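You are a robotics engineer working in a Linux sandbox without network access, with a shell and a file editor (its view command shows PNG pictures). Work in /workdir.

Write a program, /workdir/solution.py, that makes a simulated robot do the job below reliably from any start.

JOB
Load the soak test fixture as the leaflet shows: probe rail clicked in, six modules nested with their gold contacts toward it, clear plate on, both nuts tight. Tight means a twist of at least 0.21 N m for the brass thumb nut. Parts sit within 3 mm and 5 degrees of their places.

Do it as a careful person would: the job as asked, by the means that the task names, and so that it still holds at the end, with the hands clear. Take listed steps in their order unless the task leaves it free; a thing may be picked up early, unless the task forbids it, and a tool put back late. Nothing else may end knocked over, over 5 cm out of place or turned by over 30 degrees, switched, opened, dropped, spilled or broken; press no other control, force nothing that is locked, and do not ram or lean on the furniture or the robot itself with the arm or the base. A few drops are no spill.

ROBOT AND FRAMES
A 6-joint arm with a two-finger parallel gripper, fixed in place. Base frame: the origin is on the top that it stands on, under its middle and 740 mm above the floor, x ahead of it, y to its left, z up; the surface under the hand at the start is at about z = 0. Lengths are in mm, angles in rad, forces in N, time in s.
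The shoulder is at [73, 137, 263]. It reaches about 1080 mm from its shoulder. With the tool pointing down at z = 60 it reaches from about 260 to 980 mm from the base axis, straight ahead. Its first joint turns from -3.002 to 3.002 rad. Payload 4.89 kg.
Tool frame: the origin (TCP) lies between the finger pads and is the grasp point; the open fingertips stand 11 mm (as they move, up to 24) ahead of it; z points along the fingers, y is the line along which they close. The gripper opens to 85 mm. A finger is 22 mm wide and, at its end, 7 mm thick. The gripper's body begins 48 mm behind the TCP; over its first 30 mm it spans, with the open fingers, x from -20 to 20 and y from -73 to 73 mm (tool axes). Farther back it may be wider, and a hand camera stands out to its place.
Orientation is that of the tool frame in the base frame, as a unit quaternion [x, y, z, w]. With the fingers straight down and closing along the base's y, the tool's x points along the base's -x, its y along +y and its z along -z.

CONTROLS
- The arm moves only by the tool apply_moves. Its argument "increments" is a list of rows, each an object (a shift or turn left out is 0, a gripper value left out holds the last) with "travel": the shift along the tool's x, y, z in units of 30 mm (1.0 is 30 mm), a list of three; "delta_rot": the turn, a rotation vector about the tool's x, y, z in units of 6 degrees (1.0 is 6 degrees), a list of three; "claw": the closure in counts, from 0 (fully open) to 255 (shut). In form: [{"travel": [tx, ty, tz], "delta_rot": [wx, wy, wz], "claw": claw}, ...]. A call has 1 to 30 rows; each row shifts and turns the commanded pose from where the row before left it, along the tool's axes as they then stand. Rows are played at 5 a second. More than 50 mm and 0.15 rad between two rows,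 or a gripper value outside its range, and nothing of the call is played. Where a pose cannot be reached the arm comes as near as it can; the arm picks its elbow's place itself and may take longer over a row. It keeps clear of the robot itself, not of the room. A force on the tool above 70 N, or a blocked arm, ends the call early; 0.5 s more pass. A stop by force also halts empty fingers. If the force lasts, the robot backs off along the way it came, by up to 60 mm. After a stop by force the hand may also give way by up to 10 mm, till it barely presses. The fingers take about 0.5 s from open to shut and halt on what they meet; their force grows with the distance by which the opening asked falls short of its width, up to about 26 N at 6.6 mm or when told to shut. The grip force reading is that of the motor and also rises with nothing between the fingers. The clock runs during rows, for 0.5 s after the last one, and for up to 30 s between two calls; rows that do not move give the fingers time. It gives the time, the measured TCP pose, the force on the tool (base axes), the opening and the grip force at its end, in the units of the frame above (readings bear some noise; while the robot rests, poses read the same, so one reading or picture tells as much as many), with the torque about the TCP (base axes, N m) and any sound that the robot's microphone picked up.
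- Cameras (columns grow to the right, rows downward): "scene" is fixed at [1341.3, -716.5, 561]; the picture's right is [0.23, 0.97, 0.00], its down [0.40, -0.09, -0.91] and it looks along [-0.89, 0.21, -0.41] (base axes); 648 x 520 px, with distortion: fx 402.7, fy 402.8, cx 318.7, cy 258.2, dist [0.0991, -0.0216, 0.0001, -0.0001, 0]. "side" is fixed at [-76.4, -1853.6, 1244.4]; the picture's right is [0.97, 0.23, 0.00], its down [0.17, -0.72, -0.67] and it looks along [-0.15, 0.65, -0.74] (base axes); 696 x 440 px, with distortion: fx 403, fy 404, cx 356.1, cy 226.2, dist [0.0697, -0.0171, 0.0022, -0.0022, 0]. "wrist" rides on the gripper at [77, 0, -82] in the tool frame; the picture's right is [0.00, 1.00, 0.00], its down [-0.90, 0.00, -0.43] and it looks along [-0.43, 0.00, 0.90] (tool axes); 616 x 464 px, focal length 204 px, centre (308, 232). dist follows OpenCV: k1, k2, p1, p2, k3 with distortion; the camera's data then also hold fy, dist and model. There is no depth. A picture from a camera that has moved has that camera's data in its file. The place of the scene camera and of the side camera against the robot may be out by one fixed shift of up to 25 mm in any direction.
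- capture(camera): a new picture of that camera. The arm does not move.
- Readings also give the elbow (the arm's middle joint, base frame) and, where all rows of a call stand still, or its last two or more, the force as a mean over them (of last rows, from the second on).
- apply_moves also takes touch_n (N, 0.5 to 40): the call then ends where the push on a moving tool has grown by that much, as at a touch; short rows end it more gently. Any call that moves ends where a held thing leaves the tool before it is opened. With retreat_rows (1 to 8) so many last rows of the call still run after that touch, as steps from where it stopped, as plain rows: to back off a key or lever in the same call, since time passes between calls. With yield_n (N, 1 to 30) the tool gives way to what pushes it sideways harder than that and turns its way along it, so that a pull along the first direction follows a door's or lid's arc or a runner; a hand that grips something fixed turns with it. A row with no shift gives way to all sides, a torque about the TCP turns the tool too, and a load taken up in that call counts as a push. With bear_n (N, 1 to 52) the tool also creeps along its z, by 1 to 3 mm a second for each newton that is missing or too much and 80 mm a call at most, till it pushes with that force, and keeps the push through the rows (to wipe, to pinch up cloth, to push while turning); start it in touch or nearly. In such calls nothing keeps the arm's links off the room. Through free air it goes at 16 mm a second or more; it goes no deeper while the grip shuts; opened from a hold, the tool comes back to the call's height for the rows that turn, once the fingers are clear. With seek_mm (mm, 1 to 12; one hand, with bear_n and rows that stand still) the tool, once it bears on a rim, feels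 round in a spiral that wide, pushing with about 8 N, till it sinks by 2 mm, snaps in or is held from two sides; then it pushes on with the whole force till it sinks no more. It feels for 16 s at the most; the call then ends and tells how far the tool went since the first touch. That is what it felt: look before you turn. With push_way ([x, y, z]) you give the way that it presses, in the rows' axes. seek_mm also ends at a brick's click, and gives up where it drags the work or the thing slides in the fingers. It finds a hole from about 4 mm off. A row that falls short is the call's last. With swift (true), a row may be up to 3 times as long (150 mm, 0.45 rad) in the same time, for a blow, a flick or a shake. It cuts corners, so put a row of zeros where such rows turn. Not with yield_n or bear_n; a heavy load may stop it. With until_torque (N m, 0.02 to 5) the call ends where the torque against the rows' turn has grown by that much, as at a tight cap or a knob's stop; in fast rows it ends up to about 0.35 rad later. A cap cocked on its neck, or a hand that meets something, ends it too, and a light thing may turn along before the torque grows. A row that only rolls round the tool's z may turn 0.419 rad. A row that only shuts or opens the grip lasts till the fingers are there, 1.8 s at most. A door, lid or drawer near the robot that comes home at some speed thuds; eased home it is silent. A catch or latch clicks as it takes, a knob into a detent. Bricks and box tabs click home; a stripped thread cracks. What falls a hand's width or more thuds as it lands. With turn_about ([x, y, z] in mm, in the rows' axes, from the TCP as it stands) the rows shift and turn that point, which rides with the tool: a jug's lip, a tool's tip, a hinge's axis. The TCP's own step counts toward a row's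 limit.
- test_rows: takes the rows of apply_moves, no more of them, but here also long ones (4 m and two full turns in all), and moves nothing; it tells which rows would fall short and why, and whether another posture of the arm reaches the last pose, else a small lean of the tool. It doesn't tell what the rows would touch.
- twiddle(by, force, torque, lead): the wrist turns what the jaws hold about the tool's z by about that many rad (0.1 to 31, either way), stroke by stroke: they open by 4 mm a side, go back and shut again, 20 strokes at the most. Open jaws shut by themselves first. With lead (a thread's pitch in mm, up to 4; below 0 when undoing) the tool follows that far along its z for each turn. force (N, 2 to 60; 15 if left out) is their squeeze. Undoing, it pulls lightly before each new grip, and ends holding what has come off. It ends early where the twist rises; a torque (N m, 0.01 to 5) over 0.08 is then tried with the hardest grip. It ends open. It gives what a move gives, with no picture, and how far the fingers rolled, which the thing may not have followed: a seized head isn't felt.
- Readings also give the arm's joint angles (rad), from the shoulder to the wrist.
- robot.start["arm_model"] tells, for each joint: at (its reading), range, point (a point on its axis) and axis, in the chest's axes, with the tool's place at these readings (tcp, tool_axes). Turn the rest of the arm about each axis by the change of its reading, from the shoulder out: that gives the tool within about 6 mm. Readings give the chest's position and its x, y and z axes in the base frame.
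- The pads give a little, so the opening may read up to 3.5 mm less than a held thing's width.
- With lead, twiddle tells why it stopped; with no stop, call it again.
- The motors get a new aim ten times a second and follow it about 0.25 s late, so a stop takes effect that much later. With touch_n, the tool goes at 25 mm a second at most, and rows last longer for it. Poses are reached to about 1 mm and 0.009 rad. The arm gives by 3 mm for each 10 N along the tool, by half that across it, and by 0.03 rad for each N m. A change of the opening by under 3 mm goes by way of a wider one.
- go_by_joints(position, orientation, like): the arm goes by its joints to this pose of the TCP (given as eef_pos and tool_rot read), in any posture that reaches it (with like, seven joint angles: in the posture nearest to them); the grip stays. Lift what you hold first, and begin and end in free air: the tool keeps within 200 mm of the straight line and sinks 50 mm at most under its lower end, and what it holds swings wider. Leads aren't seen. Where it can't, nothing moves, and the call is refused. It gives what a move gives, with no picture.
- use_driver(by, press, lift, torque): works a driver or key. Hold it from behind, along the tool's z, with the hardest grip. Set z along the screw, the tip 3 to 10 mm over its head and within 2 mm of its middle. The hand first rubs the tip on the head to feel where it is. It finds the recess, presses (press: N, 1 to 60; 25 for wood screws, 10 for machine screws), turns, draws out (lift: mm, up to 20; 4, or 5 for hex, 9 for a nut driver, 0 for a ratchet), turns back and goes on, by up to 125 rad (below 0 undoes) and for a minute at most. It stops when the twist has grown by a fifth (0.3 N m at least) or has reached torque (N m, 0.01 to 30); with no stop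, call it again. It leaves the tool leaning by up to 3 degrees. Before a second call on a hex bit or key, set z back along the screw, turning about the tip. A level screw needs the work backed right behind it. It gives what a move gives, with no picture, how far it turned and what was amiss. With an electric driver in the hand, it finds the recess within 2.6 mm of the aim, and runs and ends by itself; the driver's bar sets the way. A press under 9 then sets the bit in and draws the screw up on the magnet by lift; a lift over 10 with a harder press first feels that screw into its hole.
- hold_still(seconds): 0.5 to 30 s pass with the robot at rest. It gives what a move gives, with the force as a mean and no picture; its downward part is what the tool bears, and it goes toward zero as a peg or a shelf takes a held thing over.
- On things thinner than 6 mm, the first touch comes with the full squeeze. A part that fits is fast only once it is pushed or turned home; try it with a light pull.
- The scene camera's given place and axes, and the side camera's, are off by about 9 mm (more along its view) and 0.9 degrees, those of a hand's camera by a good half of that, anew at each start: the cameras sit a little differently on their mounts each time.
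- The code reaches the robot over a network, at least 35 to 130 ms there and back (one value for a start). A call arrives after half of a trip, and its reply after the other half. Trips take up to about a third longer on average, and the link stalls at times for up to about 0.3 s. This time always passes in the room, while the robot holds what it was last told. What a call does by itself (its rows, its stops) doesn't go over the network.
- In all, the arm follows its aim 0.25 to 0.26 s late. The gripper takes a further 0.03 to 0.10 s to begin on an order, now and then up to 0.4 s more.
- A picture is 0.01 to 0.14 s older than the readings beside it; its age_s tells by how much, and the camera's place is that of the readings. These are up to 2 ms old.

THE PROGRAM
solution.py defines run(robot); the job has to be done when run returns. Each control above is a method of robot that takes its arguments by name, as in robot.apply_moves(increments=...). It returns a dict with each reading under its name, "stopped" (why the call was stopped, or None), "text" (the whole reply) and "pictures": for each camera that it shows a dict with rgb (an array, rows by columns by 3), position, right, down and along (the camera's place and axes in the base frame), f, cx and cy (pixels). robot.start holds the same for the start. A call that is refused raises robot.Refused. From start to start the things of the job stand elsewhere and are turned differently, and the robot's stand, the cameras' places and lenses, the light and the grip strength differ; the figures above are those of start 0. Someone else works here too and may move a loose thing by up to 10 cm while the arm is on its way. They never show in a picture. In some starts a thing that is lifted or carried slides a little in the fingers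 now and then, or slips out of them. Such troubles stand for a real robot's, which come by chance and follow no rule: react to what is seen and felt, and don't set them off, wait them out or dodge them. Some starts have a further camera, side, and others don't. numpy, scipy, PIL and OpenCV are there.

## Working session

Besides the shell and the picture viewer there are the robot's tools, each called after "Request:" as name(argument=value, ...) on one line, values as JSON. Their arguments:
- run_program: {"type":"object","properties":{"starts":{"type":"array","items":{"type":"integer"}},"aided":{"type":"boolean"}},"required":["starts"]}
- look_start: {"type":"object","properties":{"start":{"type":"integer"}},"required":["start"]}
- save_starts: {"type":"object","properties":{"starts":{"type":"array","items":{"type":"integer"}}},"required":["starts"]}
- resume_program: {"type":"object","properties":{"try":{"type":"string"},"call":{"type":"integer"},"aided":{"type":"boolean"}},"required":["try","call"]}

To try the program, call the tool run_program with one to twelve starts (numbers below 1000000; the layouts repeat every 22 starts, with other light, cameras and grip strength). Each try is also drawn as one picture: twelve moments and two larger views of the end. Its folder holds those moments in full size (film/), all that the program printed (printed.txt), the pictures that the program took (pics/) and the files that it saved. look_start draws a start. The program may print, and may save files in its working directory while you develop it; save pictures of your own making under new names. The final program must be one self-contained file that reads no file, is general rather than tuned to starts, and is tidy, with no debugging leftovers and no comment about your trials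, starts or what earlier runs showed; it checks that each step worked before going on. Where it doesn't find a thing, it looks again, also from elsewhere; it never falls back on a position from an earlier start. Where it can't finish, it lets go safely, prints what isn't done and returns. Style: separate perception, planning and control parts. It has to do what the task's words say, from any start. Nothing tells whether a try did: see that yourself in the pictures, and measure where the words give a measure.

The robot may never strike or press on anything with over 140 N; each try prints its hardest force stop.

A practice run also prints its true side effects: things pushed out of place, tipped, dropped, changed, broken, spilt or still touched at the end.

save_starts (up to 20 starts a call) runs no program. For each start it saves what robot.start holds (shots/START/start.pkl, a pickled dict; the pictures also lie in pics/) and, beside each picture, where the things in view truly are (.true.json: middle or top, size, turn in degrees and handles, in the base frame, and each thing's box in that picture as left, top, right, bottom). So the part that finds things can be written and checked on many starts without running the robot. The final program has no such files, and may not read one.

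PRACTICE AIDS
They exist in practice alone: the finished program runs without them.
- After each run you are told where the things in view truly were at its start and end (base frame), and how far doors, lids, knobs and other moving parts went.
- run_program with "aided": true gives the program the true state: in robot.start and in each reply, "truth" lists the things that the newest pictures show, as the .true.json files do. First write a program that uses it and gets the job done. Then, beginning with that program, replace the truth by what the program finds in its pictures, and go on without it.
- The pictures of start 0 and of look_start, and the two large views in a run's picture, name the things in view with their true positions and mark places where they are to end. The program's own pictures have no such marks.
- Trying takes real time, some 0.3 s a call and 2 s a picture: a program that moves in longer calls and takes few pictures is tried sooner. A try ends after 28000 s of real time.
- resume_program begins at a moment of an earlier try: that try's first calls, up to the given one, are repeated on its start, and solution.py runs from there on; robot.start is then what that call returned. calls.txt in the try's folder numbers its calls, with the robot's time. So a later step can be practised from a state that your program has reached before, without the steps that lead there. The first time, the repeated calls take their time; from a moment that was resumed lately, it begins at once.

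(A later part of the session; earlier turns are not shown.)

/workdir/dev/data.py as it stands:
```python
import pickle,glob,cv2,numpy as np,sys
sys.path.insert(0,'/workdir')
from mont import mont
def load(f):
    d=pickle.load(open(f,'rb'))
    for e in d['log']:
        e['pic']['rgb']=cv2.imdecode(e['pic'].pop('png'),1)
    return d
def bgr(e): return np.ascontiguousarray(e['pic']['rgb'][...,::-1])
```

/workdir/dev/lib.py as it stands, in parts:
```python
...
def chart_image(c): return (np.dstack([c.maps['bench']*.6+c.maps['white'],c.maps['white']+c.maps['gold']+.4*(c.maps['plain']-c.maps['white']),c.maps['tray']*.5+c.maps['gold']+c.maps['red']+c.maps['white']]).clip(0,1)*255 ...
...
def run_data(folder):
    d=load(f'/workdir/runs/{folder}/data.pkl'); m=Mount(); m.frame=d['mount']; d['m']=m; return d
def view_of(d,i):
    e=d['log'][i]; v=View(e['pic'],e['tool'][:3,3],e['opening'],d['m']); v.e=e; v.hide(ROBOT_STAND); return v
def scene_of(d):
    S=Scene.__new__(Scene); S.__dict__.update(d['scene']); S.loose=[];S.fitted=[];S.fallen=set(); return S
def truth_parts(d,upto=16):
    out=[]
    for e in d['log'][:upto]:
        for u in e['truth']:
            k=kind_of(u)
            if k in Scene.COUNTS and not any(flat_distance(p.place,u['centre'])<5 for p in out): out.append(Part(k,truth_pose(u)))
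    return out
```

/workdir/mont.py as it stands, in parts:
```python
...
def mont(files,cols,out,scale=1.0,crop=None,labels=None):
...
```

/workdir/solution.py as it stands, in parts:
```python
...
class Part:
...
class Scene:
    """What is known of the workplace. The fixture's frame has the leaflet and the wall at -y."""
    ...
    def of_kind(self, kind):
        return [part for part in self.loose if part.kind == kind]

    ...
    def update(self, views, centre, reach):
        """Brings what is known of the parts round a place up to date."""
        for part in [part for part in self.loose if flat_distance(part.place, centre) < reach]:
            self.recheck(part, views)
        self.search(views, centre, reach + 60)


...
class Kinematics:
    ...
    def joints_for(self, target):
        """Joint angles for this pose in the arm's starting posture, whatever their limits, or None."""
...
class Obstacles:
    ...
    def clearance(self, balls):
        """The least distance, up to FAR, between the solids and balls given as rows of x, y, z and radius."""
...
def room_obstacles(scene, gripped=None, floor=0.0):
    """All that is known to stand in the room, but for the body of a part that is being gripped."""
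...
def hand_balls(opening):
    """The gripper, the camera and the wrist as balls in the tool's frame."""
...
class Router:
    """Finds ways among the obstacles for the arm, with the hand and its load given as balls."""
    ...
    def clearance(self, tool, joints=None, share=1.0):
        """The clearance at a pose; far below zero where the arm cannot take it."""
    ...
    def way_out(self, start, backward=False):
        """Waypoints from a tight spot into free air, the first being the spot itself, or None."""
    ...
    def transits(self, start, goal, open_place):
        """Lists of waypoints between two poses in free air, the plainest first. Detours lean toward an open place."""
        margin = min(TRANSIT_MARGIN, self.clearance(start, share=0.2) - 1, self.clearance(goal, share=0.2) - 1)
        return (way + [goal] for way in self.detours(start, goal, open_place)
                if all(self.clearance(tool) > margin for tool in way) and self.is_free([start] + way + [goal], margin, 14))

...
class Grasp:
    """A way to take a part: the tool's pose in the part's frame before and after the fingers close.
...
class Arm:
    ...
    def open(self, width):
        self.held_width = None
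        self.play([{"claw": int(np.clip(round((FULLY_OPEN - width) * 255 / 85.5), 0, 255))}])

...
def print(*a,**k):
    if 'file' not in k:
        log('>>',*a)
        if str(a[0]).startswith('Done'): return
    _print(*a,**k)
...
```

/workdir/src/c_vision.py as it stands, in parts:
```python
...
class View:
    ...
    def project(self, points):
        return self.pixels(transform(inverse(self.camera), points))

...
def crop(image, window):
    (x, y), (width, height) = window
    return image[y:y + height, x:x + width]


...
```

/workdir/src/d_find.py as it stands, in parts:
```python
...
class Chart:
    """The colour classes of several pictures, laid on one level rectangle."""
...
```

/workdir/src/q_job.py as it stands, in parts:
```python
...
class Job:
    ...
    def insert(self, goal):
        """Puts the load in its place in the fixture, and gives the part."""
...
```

View /workdir/runs/030_start36/film.png

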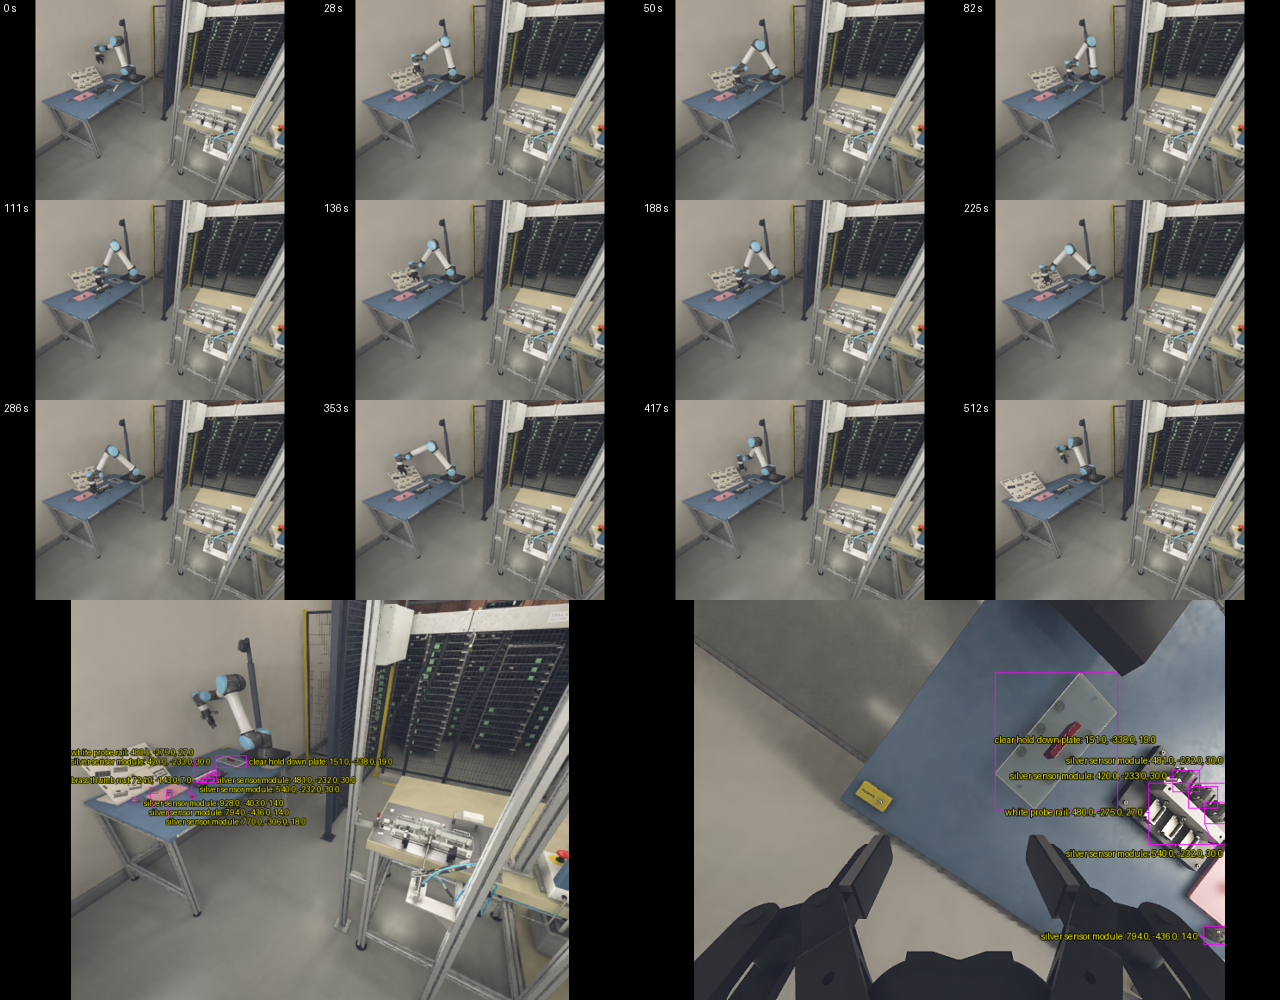

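```bash
cd /workdir; cat mont.py 2>/dev/null | head -20; sed -n 1,135p src/c_vision.py; cat > tmp/a.py <<'E'
import sys; sys.path.insert(0,'/workdir/dev')
from lib import *
d=run_data('030_start36'); S=scene_of(d)
V=[view_of(d,i) for i in range(4)]
ims=[v.rgb[...,::-1].astype(np.uint8) for v in V]
ims+=[cv2.resize(chart_image(Chart(V,S.fixture,(1000,750),6,0)),(616,464)), view_of(d,12).rgb[...,::-1].astype(np.uint8)]
mont(ims,3,'/workdir/tmp/m.png')
E
python tmp/a.py
```

```text
import sys,cv2,numpy as np
def mont(files,cols,out,scale=1.0,crop=None,labels=None):
    ims=[]
    for i,f in enumerate(files):
        im=cv2.imread(f) if isinstance(f,str) else f
        if crop: im=im[crop[1]:crop[3],crop[0]:crop[2]]
        im=cv2.resize(im,None,fx=scale,fy=scale,interpolation=cv2.INTER_CUBIC if scale>1 else cv2.INTER_AREA)
        cv2.putText(im,str(labels[i]) if labels else (f[-28:] if isinstance(f,str) else str(i)),(3,12),0,0.4,(0,255,255),1)
        ims.append(im)
    h=max(i.shape[0] for i in ims);w=max(i.shape[1] for i in ims)
    rows=(len(ims)+cols-1)//cols
    M=np.zeros((rows*h,cols*w,3),np.uint8)
    for k,i in enumerate(ims):
        M[k//cols*h:k//cols*h+i.shape[0],k%cols*w:k%cols*w+i.shape[1]]=i
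    cv2.imwrite(out,M)
if __name__=='__main__':
    mont(sys.argv[4:],int(sys.argv[2]),sys.argv[1],float(sys.argv[3]))

# =====================================================================================
# Perception: pictures, and fitting a shape to them
# =====================================================================================

CAMERA_ON_TOOL = pose((77, 0, -82), axes=nearest_rotation(np.transpose([[0, 1, 0], [-0.903, 0, -0.43], [-0.43, 0, 0.903]])))


def fingertip_reach(opening):
    """How far the fingertips stand ahead of the TCP."""
    return float(np.interp(opening, [16, 28, 44, 60, 85], [24.2, 23.7, 22.0, 18.9, 10.9]))


def smooth(image, sigma):
    return cv2.GaussianBlur(image, (0, 0), sigma, borderType=cv2.BORDER_REPLICATE) if sigma > 0 else image


def ramp(value, low, high):
    return np.clip((value - low) / (high - low), 0, 1).astype(np.float32)


class Mount:
    """Where the hand camera truly sits on the tool."""

    def __init__(self):
        self.frame = CAMERA_ON_TOOL


class View:
    """One picture of the hand camera, with the tool's pose and the colour classes of its pixels."""

    def __init__(self, picture, place, opening, mount):
        rgb = np.asarray(picture["rgb"])
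        self.focal, self.centre = picture["f"], np.array([picture["cx"], picture["cy"]]) - 0.5
        axes = nearest_rotation(np.transpose([picture["right"], picture["down"], picture["along"]]))
        self.tool = pose(place, axes=axes @ CAMERA_ON_TOOL[:3, :3].T)
        self.mount = mount
        self.rgb = rgb.astype(np.float32)
        self.size = np.array(rgb.shape[1::-1])
        self.clear = 1 - self.hand_mask(opening)
        self.grey = self.rgb.mean(axis=2)
        red, green, blue = np.moveaxis(smooth(self.rgb, 0.7), 2, 0)
        hand = np.s_[-15:, self.size[0] // 4:-self.size[0] // 4]
        tints = [(a - b) / ((red + green + blue) / 3 + 60) for a, b in ((blue, red), (red, green), (green, blue))]
        cool, rosy, warm = [tint - np.median(tint[hand]) for tint in tints]
        blueness = cool / np.clip(np.percentile(cool[self.clear > 0], 85), 0.11, 0.25)
        self.maps = {"bench": ramp(blueness, 0.25, 0.6), "gold": ramp(warm, 0.12, 0.22), "red": ramp(rosy, 0.3, 0.45),
                     "tray": ramp(rosy, 0.08, 0.17) * ramp(-warm, -0.06, 0.0) * ramp(-rosy, -0.45, -0.3)}
        self.maps["plain"] = 1 - np.clip(sum(self.maps.values()), 0, 1)
        blue_parts = self.grey[self.maps["bench"] > 0.9]
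        level = np.median(blue_parts if blue_parts.size > 500 else self.grey)
        self.maps["white"] = self.maps["plain"] * ramp(self.grey / level, 1.05, 1.35)
        self.maps["solid"] = 1 - np.clip(self.maps["bench"] + self.maps["tray"], 0, 1)

    @property
    def camera(self):
        return self.tool @ self.mount.frame

    def pixels(self, in_camera):
        return in_camera[..., :2] / np.maximum(in_camera[..., 2:], 1.0) * self.focal + self.centre

    def project(self, points):
        return self.pixels(transform(inverse(self.camera), points))

    def ground(self, pixel, height):
        """The point at this height that a pixel shows."""
        camera = self.camera
        ray = camera[:3, :3] @ np.r_[(np.asarray(pixel) - self.centre) / self.focal, 1]
        return camera[:3, 3] + ray * (height - camera[2, 3]) / ray[2]

    def hand_mask(self, opening):
        mask = np.zeros(self.size[::-1], np.uint8)
        inner, tip = opening / 2 - 0.5, fingertip_reach(opening) + 1
        solids = [box_corners((-8, 20), (-40, 40), (-51, -70))]
        for side in (-1, 1):
            finger = box_corners((-12, 12), (side * inner, side * (inner + 11)), (tip, -60))
            solids.append(np.r_[finger, box_corners([20], [side * 73], (-45, -70))])
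        for solid in solids:
            outline = self.pixels(transform(inverse(self.mount.frame), solid))
            cv2.fillConvexPoly(mask, cv2.convexHull(np.round(outline).astype(np.int32)), 1)
        return mask.astype(np.float32)

    def hide(self, solids):
        """Marks the pixels that these convex solids cover as not clear."""
        mask = np.zeros(self.size[::-1], np.uint8)
        for solid in solids:
            points = transform(inverse(self.camera), solid)
            front, back = points[points[:, 2] >= 10], points[points[:, 2] < 10]
            cuts = [a + (b - a) * (a[2] - 10) / (a[2] - b[2]) for a in front for b in back]
            if len(front):
                outline = np.round(self.pixels(np.vstack([front] + cuts))).astype(np.int32)
                cv2.fillConvexPoly(mask, cv2.convexHull(outline), 1)
        self.clear = self.clear * (1 - cv2.dilate(mask, np.ones((9, 9), np.uint8)))

    def sample(self, image, points):
        """The image's values at a grid of points in the room; 0 outside the picture."""
        at = self.project(points).astype(np.float32)
        return cv2.remap(image, at[..., 0], at[..., 1], cv2.INTER_LINEAR)

    def shows(self, points):
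        """The share of these points that lie in the clear part of the picture."""
        ahead = transform(inverse(self.camera), points)[:, 2] > 20
        return float(np.mean(self.sample(self.clear, points[None])[0] * ahead))

    def window(self, shape, relative, margin):
        """The part of the picture that holds a shape, as (corner, size), or None."""
        points = transform(relative, shape.hull)
        if points[:, 2].min() < 15:
            return None
        outline = self.pixels(points)
        low = np.maximum(np.floor(outline.min(0) - margin), 0).astype(int)
        high = np.minimum(np.ceil(outline.max(0) + margin), self.size).astype(int)
        return (low, high - low) if (high - low).min() > 2 * margin else None

    def render(self, shape, relative, window, scale):
        """Patch numbers and inverse depths of a shape that stands at `relative` in the camera's frame."""
        corner, size = window
        points = transform(relative, shape.corners)
        normals = shape.normals @ relative[:3, :3].T
        offsets = np.sum(normals * points[shape.starts[:-1]], axis=1)
        outline = (self.pixels(points) - corner + 0.5) * scale - 0.5
        rays = [(((np.arange(size[i] * scale) + 0.5) / scale - 0.5 + corner[i] - self.centre[i]) / self.focal)
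                .astype(np.float32) for i in (0, 1)]
        patches = np.zeros(size[::-1] * scale, np.uint8)
        nearness = np.zeros(size[::-1] * scale, np.float32)
        for i in np.flatnonzero(offsets < -1):
            polygon = outline[shape.starts[i]:shape.starts[i + 1]]
            x0, y0 = np.maximum(polygon.min(0), 0).astype(int)
            x1, y1 = np.minimum(polygon.max(0) + 1, size * scale).astype(int)
            if x1 <= x0 or y1 <= y0:
                continue
            xs, ys = np.arange(x0, x1, dtype=np.float32), np.arange(y0, y1, dtype=np.float32)[:, None]
            edges = (np.roll(polygon, -1, axis=0) - polygon).astype(np.float32)
            sense = np.sign(np.sum(polygon[:, 0] * edges[:, 1] - polygon[:, 1] * edges[:, 0]))
            a, b, c = (normals[i] / offsets[i]).astype(np.float32)
```

View /workdir/tmp/m.png

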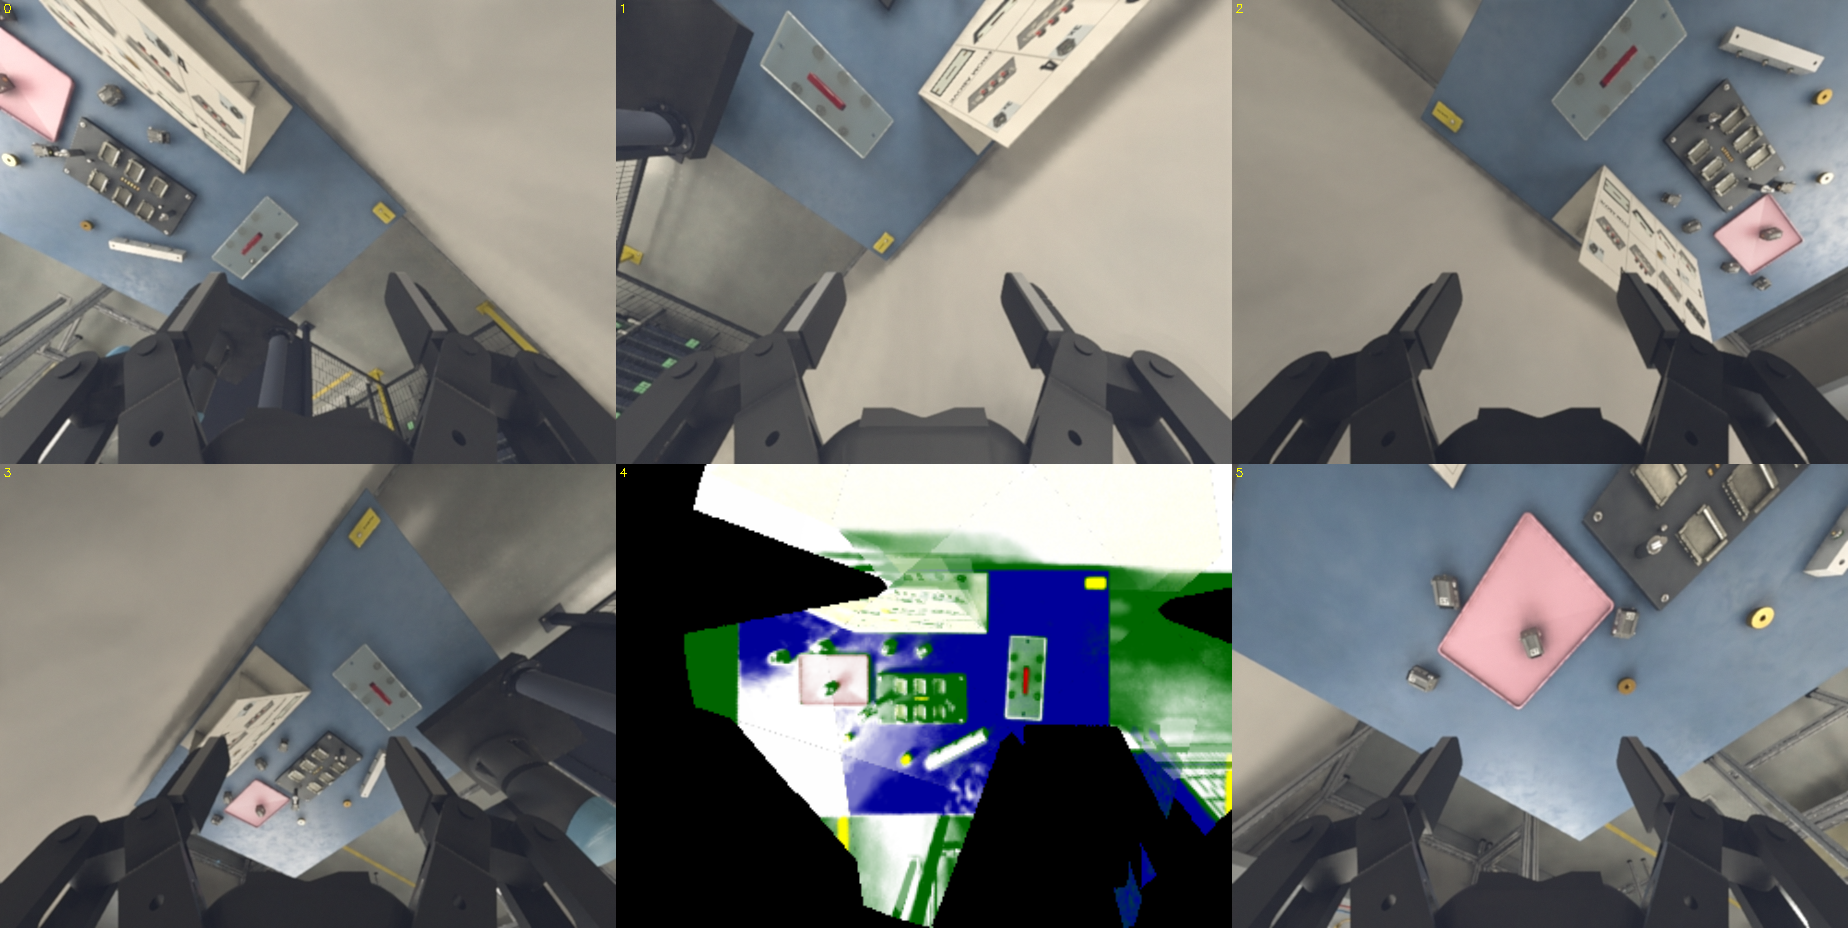

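```bash
cd /workdir; echo ==43; head -1 runs/030_start43/log.txt | cut -c1-250;  grep -A60 "module 6" runs/030_start43/log.txt | cut -c1-100 | awk '{$1="";print}' | uniq -c | head -24; echo ==46; grep -A12 "thumb nut 1" runs/030_start46/log.txt | cut -c1-190; echo ==38; grep -A40 "module 5" runs/030_start38/log.txt | cut -c1-190 | head -32
```

```text
==43
[59|13]    cannot follow to [  42.9 -201.8  258. ]
      1  >> Done: module 6.
      6  cannot follow to [ 92.1 -287. 43.5]
      3  cannot follow to [ 97.1 -287.1 41.9]
      3  cannot follow to [ 110.1 -287.6 43.5]
      6  cannot follow to [ 74.1 -286.4 43.5]
      3  cannot follow to [ 110.1 -287.6 43.5]
      3  cannot follow to [ 100.9 -287.3 38.6]
      3  cannot follow to [ 115.1 -287.7 41.9]
      3  cannot follow to [ 79.1 -286.5 41.9]
      6  cannot follow to [ 104.2 -287.4 43.2]
      6  cannot follow to [ 92.1 -287. 43.5]
      6  cannot follow to [ 97.1 -287.1 41.9]
      3  cannot follow to [ 110.1 -287.6 43.5]
      6  cannot follow to [ 74.1 -286.4 43.5]
      3  cannot follow to [ 110.1 -287.6 43.5]
==46
[868|76] >> Done: thumb nut 1.
[928|88]    cannot follow to [  38.6 -167.6  207.6]
[928|88]    cannot follow to [  38.6 -167.6  207.6]
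[928|88]    cannot follow to [  38.6 -167.6  207.6]
[928|88]    cannot follow to [  78.1 -153.2  207.6]
[928|88]    cannot follow to [  78.1 -153.2  207.6]
[928|88]    cannot follow to [  78.1 -153.2  207.6]
[928|88]    cannot follow to [ 189.7 -160.6  233.3]
[928|88]    cannot follow to [ 189.7 -160.6  233.3]
[928|88]    cannot follow to [ 189.7 -160.6  233.3]
[937|89]    cannot follow to [  39.  -167.5  207.6]
[937|89]    cannot follow to [  39.  -167.5  207.6]
[937|89]    cannot follow to [  39.  -167.5  207.6]
==38
[752|78] >> Done: module 5.
[914|92]    cannot follow to [  33.1 -167.5  207.6]
[914|92]    cannot follow to [  33.1 -167.5  207.6]
[914|92]    cannot follow to [  33.1 -167.5  207.6]
[914|92]    cannot follow to [  73.6 -156.2  207.6]
[914|92]    cannot follow to [  73.6 -156.2  207.6]
[914|92]    cannot follow to [  73.6 -156.2  207.6]
[926|93]    cannot follow to [  32.9 -167.5  207.6]
[926|93]    cannot follow to [  32.9 -167.5  207.6]
[926|93]    cannot follow to [  32.9 -167.5  207.6]
[926|93]    cannot follow to [  73.4 -156.3  207.6]
[926|93]    cannot follow to [  73.4 -156.3  207.6]
[926|93]    cannot follow to [  73.4 -156.3  207.6]
[940|94]    cannot follow to [ 106.6 -283.3  122. ]
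[940|94]    cannot follow to [ 106.6 -283.3  122. ]
[970|95]    cannot follow to [  37.9 -221.2  191.8]
[970|95]    cannot follow to [  37.9 -221.2  191.8]
[970|95]    cannot follow to [  37.9 -221.2  191.8]
[1221|114] CHOOSE module [ 449.1 -463.1   10.1  -44.2   91.6] RELOCATE [ 291.8 -390.5    0.     0.8    0. ] lean [ -4.  -31.5] open 46.5  TRUTH d[ 0.7  2.3 -5.3] dyaw -86.2 tilt 90
[1235|115]   hover shows 0.55 sup 0.38 [-0.3 -4.3  0.2] MOVED
[1235|115] >> Trying again: the module has been moved.
[1318|131] CHOOSE module [ 449.1 -463.1   10.1  -44.2   91.6] RELOCATE [ 291.8 -390.5    0.     0.8    0. ] lean [ -4.  -31.5] open 46.5  TRUTH d[ 0.7  2.3 -5.3] dyaw -86.2 tilt 90
[1325|132]   hover shows 0.56 sup 0.43 [-0.2 -2.3  0. ] MOVED
[1325|132] >> Trying again: the module has been moved.
[1405|148] CHOOSE module [ 449.1 -463.1   10.1  -44.2   91.6] RELOCATE [ 291.8 -390.5    0.     0.8    0. ] lean [ -3.6 -32.3] open 65.66  TRUTH d[ 0.7  2.3 -5.3] dyaw -86.2 tilt 90
[1412|149]   hover shows 0.54 sup 0.18 [-0.2 -2.3  0.1] MOVED
[1412|149] >> Trying again: the module has been moved.
[1458|157] CHOOSE module [ 448.8 -463.    10.   -44.3   91.6] RELOCATE [ 291.8 -390.5    0.     0.7    0. ] lean [ -3.6 -32.4] open 65.66  TRUTH d[ 0.4  2.4 -5.4] dyaw -86.3 tilt 90
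[1472|158]   hover shows 0.54 sup 0.36 [-0.3 -4.4  0.1] MOVED
[1472|158] >> Trying again: the module has been moved.
[1519|166] >> Trying again: there is no way to take the module.
[1547|170] >> Trying again: there is no way to take the module.
```

```bash
cd /workdir; for s in 73 39 95; do echo == $s; grep -B3 -A2 "Trying" runs/030_start$s/log.txt | grep -v "held change\|seat \|confirm\|push \|^--" | cut -c1-200; done; echo == 38; grep -B4 -A5 -m3 "Trying" runs/030_start38/log.txt | cut -c1-200
```

```text
== 73
[120|19]   hover shows 1.00 sup 0.92 [-0.7 -0.1  0.1] 
[128|19]   grip 27.5 31.1 F [-0.5  0.   4.1] 
[149|20] >> Trying again: the part slipped out of the fingers.
[164|23]   fallen [393.8 302.6   0.  102.9   0. ] TRUTH d[ 0.8 -0.4  0.1] dyaw -0.1 tilt 0
[179|25] CHOOSE rail [393.7 302.7   0.  102.9   0. ] final lean [0. 0.] open 44.0  TRUTH d[ 0.7 -0.3  0.1] dyaw -0.1 tilt 0
[232|31] CHOOSE module [673.5 187.7   0.  -68.8   0. ] final lean [0. 0.] open 44.0  TRUTH d[ 0.4 -0.3  0. ] dyaw 0.2 tilt 0
[237|32]   hover shows 1.00 sup 0.70 [0.1 0.1 0.1] 
[244|32]   grip 0.0 24.2 F [ 0.2 -0.1 -0.1] BAD
[245|32] >> Trying again: the fingers missed the module.
[263|36] CHOOSE module [563.1 346.6   0.   82.7   0. ] final lean [0. 0.] open 44.0  TRUTH d[0.2 0.5 0. ] dyaw -0.3 tilt 0
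[267|37]   hover shows 1.00 sup 0.74 [ 0.1 -0.5 -0.1] 
[492|60] CHOOSE module [758.  184.8   0.  113.9   0. ] RELOCATE [692.5 288.5   0.  158.9   0. ] lean [ 26.9 -27.9] open 56.6  TRUTH d[ 0.1 -0.1  0. ] dyaw -0.1 tilt 0
[501|61]   hover shows 1.00 sup 0.71 [-0.2 -0.2 -0.7] 
[508|61]   grip 7.3 30.7 F [-0.9 -1.4 11.7] BAD
[510|61] >> Trying again: the fingers missed the module.
[532|65] CHOOSE module [717.9 210.1   0.  -40.9   0. ] final lean [0. 0.] open 38.0  TRUTH d[-0.2  0.1  0. ] dyaw 0.1 tilt 0
[541|66]   hover shows 1.00 sup 0.73 [-0.1  0.3 -0.1] 
== 39
[226|31]   hover shows 1.00 sup 0.60 [-0.2  1.   0.2] 
[232|31]   grip 25.2 24.9 F [0.1 0.3 0.2] 
[235|31]    ! the held thing left the tool; the commanded pose   [608.6, -12.0, 82.9] 0.0  
[235|31] >> Trying again: the part slipped out of the fingers.
[247|34]   fallen [755.  219.5   0.   -3.4   0. ] TRUTH d[1.  0.4 0. ] dyaw -1.4 tilt 0 [873.7 -60.3   0.  -39.5   0. ] TRUTH d[ 0.6 -0.3  0. ] dyaw 0.5 tilt 0 [577.8 -20.2   0.  -67.7   0. ] TRUTH d[
[286|38] CHOOSE module [577.6 -20.    0.  -67.3   0. ] final lean [0. 0.] open 44.0  TRUTH d[-0.5 -0.1  0. ] dyaw -0.3 tilt 0
[549|60] >> Done: module 5.
[587|66] >> Trying again: there is no way to take the module.
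[609|68] >> Trying again: there is no way to take the module.
[628|70] CHOOSE module [638.3  87.2   0.   -5.5   0. ] RELOCATE [692.1 227.3   0.   39.5   0. ] lean [ -0. -15.] open 49.5  TRUTH d[0.3 0.1 0. ] dyaw 0.5 tilt 0
[644|71]   hover shows 1.00 sup 0.45 [ 0.3 -0.2 -2.2] 
[1056|93]   hover shows 1.00 sup 0.66 [ 0.4 -0.2  3.1] 
[1063|93]   grip 27.7 25.7 F [-0.1 -0.   0.1] 
[1069|93]    ! the held thing left the tool; the commanded pose   [597.5, 126.0, 124.1] 0.3  
[1069|93] >> Trying again: the part slipped out of the fingers.
[1084|96]   fallen [651.6 207.9   0.   -2.4   0. ] TRUTH d[-0.4 -0.1  0. ] dyaw -0.0 tilt 0
[1090|98] CHOOSE nut [651.5 207.9   0.    0.2   0. ] final lean [0. 0.] open 48.0  TRUTH d[-0.5 -0.1  0. ] dyaw 0.0 tilt 0
== 95
[402|52] CHOOSE module [ 756.7 -114.1    0.   119.4    0. ] final lean [ 0. 30.] open 44.0  TRUTH d[-0.2 -0.   0. ] dyaw 0.4 tilt 0
[409|53]   hover shows 1.00 sup 0.76 [ 0.  -0.7 -0.1] 
[415|53]   grip 0.0 30.6 F [ 0.1  0.1 -0.2] BAD
[417|53] >> Trying again: the fingers missed the module.
[439|57] CHOOSE module [921.7 -37.8   0.   67.6   0. ] final lean [0. 0.] open 44.0  TRUTH d[-0.2  0.2  0. ] dyaw -0.4 tilt 0
[445|58]   hover shows 1.00 sup 0.79 [-0.1 -0.6  0.8] 
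== 38
[282|36] CHOOSE module [511.7 -26.3   0.  150.5   0. ] final lean [0. 0.] open 44.0  TRUTH d[-0.3 -0.3  0. ] dyaw -0.5 tilt 0
[288|37]   hover shows 1.00 sup 0.60 [ 0.  -0.5 -0.2] 
[294|37]   grip 25.3 37.0 F [-0.1  0.   0.8] 
[300|37]    ! the held thing left the tool; the commanded pose   [537.4, -290.3, 106.1] 0.0  
[300|37] >> Trying again: the part slipped out of the fingers.
[310|40]   fallen [ 714.1 -436.3    0.   136.6    0. ] TRUTH d[ 0.1 -0.2  0. ] dyaw -0.4 tilt 0 [ 639.8 -117.8    0.    41.6    0. ] TRUTH d[0.9 0.2 0. ] dyaw -0.4 tilt 0
[334|42] CHOOSE module [ 639.2 -117.8    0.    41.2    0. ] final lean [0. 0.] open 44.0  TRUTH d[0.2 0.1 0. ] dyaw -0.8 tilt 0
[359|43]   hover shows 1.00 sup 0.58 [ 0.3 -0.9  1.7] 
[366|43]   grip 25.2 35.9 F [0.  0.1 0. ] 
[378|44]   held change [-0.8  0.  -0.5] [-0.  -0.1 -0. ] o 25.2  TRUTH d[-0.2  0.3  0.8] dyaw 0.2 tilt 0
[388|44]   push 6 went -14.4 True F [-0.4 -0.5  0.1]
[388|44]   seat True [ 0.2 -0.   0.6 -0.2  0.1  0.2]
[398|46]   confirm True sup 0.59 [ 0.3 -0.1  0.5 -0.8 -0.7 -0.3] goal  TRUTH d[-0.1  0.6  0. ] dyaw -0.1 tilt 0
[398|46] >> Done: module 3.
[417|50] >> Trying again: the module is not where it was.
[453|52] CHOOSE module [ 713.5 -435.9    0.   136.4    0. ] final lean [0. 0.] open 44.0  TRUTH d[-0.4  0.2  0. ] dyaw -0.6 tilt 0
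[470|53]   hover shows 1.00 sup 0.52 [-0.  -0.2  0.2] 
[477|53]   grip 24.8 37.0 F [-0.1  0.2  0.3] 
[492|54]   held change [-0.1  0.  -0.7] [ 0.  -2.1  0. ] o 24.8  TRUTH d[-0.1  0.2  0.3] dyaw -0.2 tilt 0
[503|54]   push 6 went -13.6 True F [-0.2  0.2  0.6]
[503|54]   seat True [-0.6  0.2  1.1 -0.   0.1  0.2]
[513|56]   confirm True sup 0.55 [ 0.7 -0.   1.4 -0.7 -2.   0. ] goal  TRUTH d[ 0.1 -0.4  0. ] dyaw -0.1 tilt 0
[513|56] >> Done: module 4.
[562|62] >> Trying again: the module is not where it was.
[598|64] CHOOSE module [ 360.2 -376.4    0.   -69.3    0. ] RELOCATE [ 291.9 -390.5    0.   -24.3    0. ] lean [12.6  0. ] open 50.16  TRUTH d[ 0.1 -0.4  0. ] dyaw -0.3 tilt 0
[617|65]   hover shows 1.00 sup 0.49 [0.6 0.6 1.1] 
[623|65]   grip 26.7 36.6 F [0.1 0.2 1.6] 
[629|65]    ! the held thing left the tool; the commanded pose   [323.3, -381.3, 106.1] 0.0  
[629|65] >> Trying again: the part slipped out of the fingers.
```

```bash
cd /workdir; grep -A1 "module 6" runs/030_start43/log.txt | cut -c1-100; cat > tmp/mk7.py <<'E'
import sys,pickle; sys.path.insert(0,'/workdir/dev')
from lib import *
d=run_data('030_start43'); S=scene_of(d); parts=[p for p in truth_parts(d) if p.kind in('plate','nut')]
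open('/workdir/dev/oor.py','w').write('''
SC=%r
PARTS=%r
def run(robot):
    import re
    np.set_printoptions(precision=2,suppress=True,linewidth=200)
    arm=Arm(robot); K=arm.kinematics
    S=Scene.__new__(Scene); S.__dict__.update({k:np.array(v) for k,v in SC.items()}); S.loose=[Part(k,np.array(f)) for k,f in PARTS]; S.fitted=[]
    part=S.of_kind('plate')[0]; around=room_obstacles(S); out=open('o.txt','w')
    for x in (-18,-28):
      for yaw in (0,np.pi):
        for pitch in (-60,-45,-30,-15,0,15,30,45,60):
          for roll in (0,.15,-.15,.3,-.3):
            g=Grasp('plate',np.array([x,0,17.]),yaw,np.radians(pitch),0,False,roll); tool=part.frame@g.taking
            R=Router(K,around,hand_balls(16+g.spare+10)); j=K.joints_for(tool)
            if j is None or R.clearance(tool,j,.3)<1: continue
            way=R.way_out(tool,True); tr=way and next(R.transits(arm.tool,way[-1],S.fixture[:3,3]),None)
            if not tr: print(x,round(yaw),pitch,roll,'no way',file=out); continue
            w=tr+way[-2::-1]
            rows=next(r for r in ([row for row in arm.rows(w,s,s/250) if row] for s in (60,120,240,480)) if len(r)<=30)
            t=robot.test_rows(increments=rows)['text']; m=re.findall(r'\\d+',t.split('(')[0])
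            print(x,round(yaw),pitch,roll,j[1:],len(rows),'OK' if 'every' in t else f"{m[0]}-{m[-1]} {t.split('(')[1][7:50]}",file=out,flush=True)
'''%({k:v.tolist() for k,v in d['scene'].items()},[(p.kind,p.frame.tolist()) for p in parts]))
E
python tmp/mk7.py; cat src/*.py dev/oor.py > solution.py; head -1 runs/030_start43/log.txt; awk '$2>52 && $2<75' runs/030_start43/calls.txt | tail -12 | tr '\n' ';'
```

```text
[432|58] >> Done: module 6.
[440|60]    cannot follow to [  92.1 -287.    43.5]
[59|13]    cannot follow to [  42.9 -201.8  258. ]
39 56.6 s test_rows;40 58.8 s apply_moves;41 58.9 s capture;42 59.3 s test_rows;43 59.4 s test_rows;44 59.6 s test_rows;45 64.5 s apply_moves;46 64.7 s test_rows;47 66.4 s apply_moves;48 66.5 s capture;49 67.0 s test_rows;50 73.6 s apply_moves;
```

Request:
resume_program(try="030_start43", call=48)

```text
start 43: the program ran to its end; ended at 107 s after 16 calls; force stops 0; side effects: none; picture: runs/031_start43/film.png
truly, at the start (base frame, mm): silver sensor module middle [558.0, -343.0, 14.0], turned -169.0 degrees; silver sensor module middle [832.0, -201.0, 14.0], turned -3.0 degrees; silver sensor module middle [656.0, -442.0, 14.0], turned 2.0 degrees; silver sensor module middle [469.0, -407.0, 14.0], turned -123.0 degrees; silver sensor module middle [649.0, -116.0, 14.0], turned -57.0 degrees; silver sensor module middle [341.0, -433.0, 14.0], turned -18.0 degrees; clear hold-down plate middle [81.0, -287.0, 19.0], turned 178.0 degrees; white probe rail middle [109.0, -392.0, 13.0], turned -178.0 degrees; brass thumb nut middle [443.0, -143.0, 7.0], turned 79.0 degrees; brass thumb nut middle [499.0, -118.0, 7.0], turned 16.0 degrees; leaflet middle [380.0, -579.0, 133.0], turned 180.0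 degrees; pink antistatic tray middle [717.0, -302.0, 5.0], turned 180.0 degrees
truly, at the end (base frame, mm): silver sensor module middle [558.0, -343.0, 14.0], turned -169.0 degrees; silver sensor module middle [832.0, -201.0, 14.0], turned -3.0 degrees; silver sensor module middle [656.0, -442.0, 14.0], turned 2.0 degrees; silver sensor module middle [469.0, -407.0, 14.0], turned -123.0 degrees; silver sensor module middle [649.0, -116.0, 14.0], turned -57.0 degrees; silver sensor module middle [341.0, -433.0, 14.0], turned -18.0 degrees; clear hold-down plate middle [81.0, -287.0, 19.0], turned 178.0 degrees; white probe rail middle [109.0, -392.0, 13.0], turned -178.0 degrees; brass thumb nut middle [443.0, -143.0, 7.0], turned 79.0 degrees; brass thumb nut middle [499.0, -118.0, 7.0], turned 16.0 degrees
```

```bash
cd /workdir; cat runs/031_start43/o.txt | cut -c1-100 | sed 's/the arm would meet the robot.s body/SELF/'
```

```text
-18 0 -30 0 [0.41 2.62 2.94 2.09 1.76] 12 12-12  SELF; short
-18 0 -15 0 [0.33 2.71 3.05 1.83 1.51] 11 11-11  SELF; short
-18 0 -15 -0.15 [0.3  2.6  2.76 1.84 1.52] 12 OK
-18 3 15 0 [ 0.33  2.71  3.05  1.83 -1.63] 23 3-23 SELF; short 
-18 3 15 0.15 [ 0.3   2.6   2.76  1.84 -1.62] 23 OK
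-18 3 30 0 [ 0.41  2.62  2.94  2.09 -1.39] 23 3-23 SELF; short 
-18 3 45 0 [ 0.51  2.52  2.73  2.31 -1.13] 23 3-23 SELF; short 
-18 3 60 0 [ 0.63  2.4   2.39  2.48 -0.83] 22 3-22 SELF; short 
-28 0 -30 0 [0.41 2.61 2.91 2.08 1.79] 17 17-17  SELF; short
-28 0 -15 0 [0.33 2.69 3.03 1.83 1.55] 13 13-13  SELF; short
-28 0 -15 -0.15 [0.3  2.59 2.75 1.84 1.55] 12 OK
-28 3 15 0 [ 0.33  2.69  3.03  1.83 -1.59] 27 3-27 SELF; short 
-28 3 15 0.15 [ 0.3   2.59  2.75  1.84 -1.59] 23 OK
-28 3 30 0 [ 0.41  2.61  2.91  2.08 -1.35] 23 3-23 SELF; short 
-28 3 45 0 [ 0.51  2.5   2.68  2.3  -1.09] 23 3-23 SELF; short 
-28 3 60 0 [ 0.62  2.37  2.34  2.46 -0.8 ] 22 3-22 SELF; short 
```

```bash
cd /workdir; sed -n '/^class Shape/,/^BOXES/p' src/b_shapes.py; sed -n '/^def body_points/,$p' src/b_shapes.py; cat > tmp/a.py <<'E'
import sys; sys.path.insert(0,'/workdir/dev')
from lib import *
d=run_data('030_start37'); ims=[]
for i in (16,17,18,30,31,32):
    v=view_of(d,i); t=[t for t in v.e['truth'] if 'rail' in t['name']][0]; b=np.array(t['box']).astype(int) if 'box' in t else None
    c=v.project(np.array([t['centre']],float))[0]; ims.append(cv2.resize(crop(v.rgb,((c-[110,80]).clip(0).astype(int),np.array([220,160])))[...,::-1].astype(np.uint8),None,fx=2.5,fy=2.5,interpolation=cv2.INTER_CUBIC))
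mont(ims,3,'/workdir/tmp/m.png')
E
python tmp/a.py
```

```text
class Shape:
    """Flat faces, grouped into patches that each show one colour in a picture."""

    def __init__(self):
        self.faces, self.normals, self.patch_of, self.patches = [], [], [], [("background", 0)]

    def face(self, corners, normal, patch):
        if patch not in self.patches:
            self.patches.append(patch)
        self.faces.append(np.array(corners, float))
        self.normals.append(np.array(normal, float))
        self.patch_of.append(self.patches.index(patch))

    def prism(self, material, profile, axis, low, high, shaded=True):
        """A counter-clockwise convex profile, drawn out along one axis."""
        def lift(points, height):
            return np.roll(np.c_[np.reshape(points, (-1, 2)), np.full(len(points), height)], axis + 1, axis=1)

        def add(corners, normal):
            self.face(corners, normal, (material, tuple(np.round(normal, 1)) if shaded else 0))

        profile = np.array(profile, float)
        add(lift(profile, high), np.eye(3)[axis])
        if high > low:
            add(lift(profile, low), -np.eye(3)[axis])
            for a, b in zip(profile, np.roll(profile, -1, axis=0)):
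                outward = lift([[b[1] - a[1], a[0] - b[0]]], 0)[0] / np.linalg.norm(b - a)
                add(np.r_[lift([a, b], low), lift([b, a], high)], outward)

    def box(self, material, x, y, z, shaded=True):
        (x0, x1), (y0, y1) = sorted(x), sorted(y)
        self.prism(material, [(x0, y0), (x1, y0), (x1, y1), (x0, y1)], 2, *z, shaded)

    def cylinder(self, material, centre, radius, axis, low, high, sides=12):
        angles = np.arange(sides) * 2 * np.pi / sides
        radius *= np.sqrt(2 * np.pi / sides / np.sin(2 * np.pi / sides))
        self.prism(material, np.c_[np.cos(angles), np.sin(angles)] * radius + centre, axis, low, high, False)

    def finish(self, spacing):
        """Closes the shape, and marks points at this spacing along the edges of its faces."""
        self.corners = np.concatenate(self.faces)
        self.starts = np.cumsum([0] + [len(face) for face in self.faces])
        self.normals, self.patch_of = np.array(self.normals), np.array(self.patch_of)
        self.hull = self.corners[ConvexHull(self.corners).vertices]
        self.middle = (self.corners.min(0) + self.corners.max(0)) / 2
        self.materials = np.array([material for material, _ in self.patches])
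        self.tones = np.array([TONES[material] for material in self.materials], np.float32)
        marks = []
        for number, face in enumerate(self.faces):
            for a, b in zip(face, np.roll(face, -1, axis=0)):
                count = max(1, round(np.linalg.norm(b - a) / spacing))
                marks += [np.r_[a + (b - a) * (k + 0.5) / count, (b - a) / np.linalg.norm(b - a), face.mean(0), number]
                          for k in range(count)]
        marks = np.array(marks)
        self.marks, self.tangents, self.inward = marks[:, :3], marks[:, 3:6], marks[:, 6:9]
        self.face_of = marks[:, 9].astype(int)
        return self


def module_shape():
    """The gold contacts are at -y, the top label and the black connector at +y."""
    shape = Shape()
    shape.prism("steel", [(-19.8, 0), (15, 0), (15, 23.6), (-14, 23.6), (-19.8, 14)], 0, -12.3, 12.3)
    shape.box("steel", (-12.3, 12.3), (15, 19.8), (0, 14))
    shape.box("black", (-8.3, 8.3), (15, 19.6), (14, 21.8), False)
    shape.box("label", (-5.6, 5.6), (6.4, 14.9), (23.8, 23.8), False)
    shape.box("print", (-4, 4), (8.1, 13.2), (23.9, 23.9), False)
    shape.box("print", (-5.8, 5.8), (19.8, 20), (3.6, 12.4), False)
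    shape.cylinder("gold", (10.6, 0), 3.3, 1, -20.2, -19.8, 8)
    for side in (-1, 1):
        shape.box("fin", (6 * side, 10 * side), (-12.3, 11.4), (23.6, 28))
        shape.box("print", (12.3 * side, 12.5 * side), (-3.6, 17), (7.5, 19.2), False)
        shape.cylinder("screw", (-11.6, 16), 3.8, 0, *sorted((12.3 * side, 15.3 * side)), 8)
    return shape.finish(1.5)


def rail_shape():
    shape = Shape()
    shape.box("white", (-99, 99), (-12, 12), (0, 26))
    for side in (-1, 1):
        shape.cylinder("hole", (88 * side, 0), 3.3, 2, 26.1, 26.1)
    for x in NEST_COLUMNS:
        shape.cylinder("clutter", (12, x), 6, 1, -20, 20, 6)
    return shape.finish(3)


def plate_shape():
    shape = Shape()
    shape.box("glass", (-130, 130), (-56, 56), (6, 6), False)
    shape.box("red", (-39, 39), (-8, 8), (14, 38))
    for side in (-1, 1):
        shape.box("rim", (-130.4, 130.4), (54.8 * side, 56.4 * side), (6, 14), False)
        shape.box("rim", (128.8 * side, 130.4 * side), (-56.4, 56.4), (6, 14), False)
        shape.cylinder("hole", (POST_X * side, 0), 4.7, 2, 6.1, 14)
        for x in NEST_COLUMNS:
            shape.cylinder("foam", (x, NEST_Y * side), 11, 2, 6.1, 6.1, 16)
    return shape.finish(4)


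def nut_shape():
    shape = Shape()
    shape.cylinder("screw", (0, 0), 14, 2, 0, 13.9, 20)
    shape.cylinder("gold", (0, 0), 14, 2, 14, 14, 20)
    shape.cylinder("hole", (0, 0), 4.5, 2, 14.1, 14.1)
    return shape.finish(1.5)


def fixture_shape():
    """The name label is on the +y side."""
    shape = Shape()
    shape.box("deck", (-140, 140), (-78, 78), (0, DECK_Z))
    shape.box("clutter", (-52, 52), (78, 78.2), (1, 13), False)
    for k in range(6):
        shape.box("gold", (8 * k - 22, 8 * k - 18), (-4, 4), (14.3, 14.3), False)
    for side in (-1, 1):
        shape.box("clutter", (-80, 80), (17 * side, 70 * side), (DECK_Z, 25), False)
        shape.cylinder("clutter", (88 * side, 0), 4, 2, DECK_Z, 28, 6)
        shape.cylinder("clutter", (POST_X * side, 0), 9, 2, DECK_Z, STUD_TOP, 6)
        for y in (-66, 66):
            shape.cylinder("screw", (128 * side, y), 5, 2, DECK_Z, 17.8)
    return shape.finish(4)


def tray_shape():
    shape = Shape()
    shape.box("tray", (-110, 110), (-80, 80), (0, 9), False)
    return shape.finish(6)


def leaflet_shape():
    """The printed face rises from its foot at y = 0 toward -y."""
    shape = Shape()
    shape.prism("white", [(-LEAFLET_DEPTH, 0), (0, 0), (-LEAFLET_DEPTH, LEAFLET_HEIGHT)], 0,
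                -LEAFLET_WIDTH / 2, LEAFLET_WIDTH / 2)
    return shape.finish(8)


NEST_COLUMNS, NEST_Y, NEST_FLOOR = (-60.0, 0.0, 60.0), 42.5, 16.0
DECK_Z, POST_X, POST_SHOULDER, STUD_TOP = 14.0, 116.0, 50.0, 68.0
LEAFLET_WIDTH, LEAFLET_DEPTH, LEAFLET_HEIGHT = 420.0, 193.0, 265.0
TRAY_FLOOR = 4.0
FINGER_HALF_WIDTH, PAD_CENTRE = 11.0, np.array([0.0, 0.0, 17.0])
SHAPES = {"module": module_shape(), "rail": rail_shape(), "plate": plate_shape(), "nut": nut_shape(),
          "fixture": fixture_shape(), "tray": tray_shape(), "leaflet": leaflet_shape()}


# The same things as a few boxes each, for keeping clear of them. The fingers take a part by its first box.
BOXES = {
def body_points(kind):
    """Points all through the boxes of a part."""
    return np.concatenate([box_corners(*(np.linspace(low, high, int((high - low) / 12) + 2) for low, high in box))
                           for box in BOXES[kind]])


def lying(kind, underside):
    """A part's pose, with its middle over the origin, where this direction of its own points down."""
    underside = np.array(underside) / np.linalg.norm(underside)
    axis = np.cross(underside, -UP) + [1e-9, 0, 0]
    frame = pose(axes=rotation(axis / np.linalg.norm(axis) * np.arccos(-underside[2])))
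    middle, hull = transform(frame, SHAPES[kind].middle), transform(frame, SHAPES[kind].hull)
    return shifted(frame, -np.r_[middle[:2], hull[:, 2].min()])


# The ways in which a part that has fallen over can come to rest.
TOPPLED = {kind: [lying(kind, underside) for underside in undersides] for kind, undersides in {
    "module": [(0, 1, 0), (0, -1, 0), (0, -0.86, 0.51), (0, 0, 1)]
              + [(side, *slope) for side in (-1, 1) for slope in ((0.15, 0), (0, -0.23))],
    "rail": [(0, side, slope) for side in (-1, 1) for slope in (-0.8, 0, 0.6)],
    "nut": [(1, 0, 0)], "plate": []}.items()}
```

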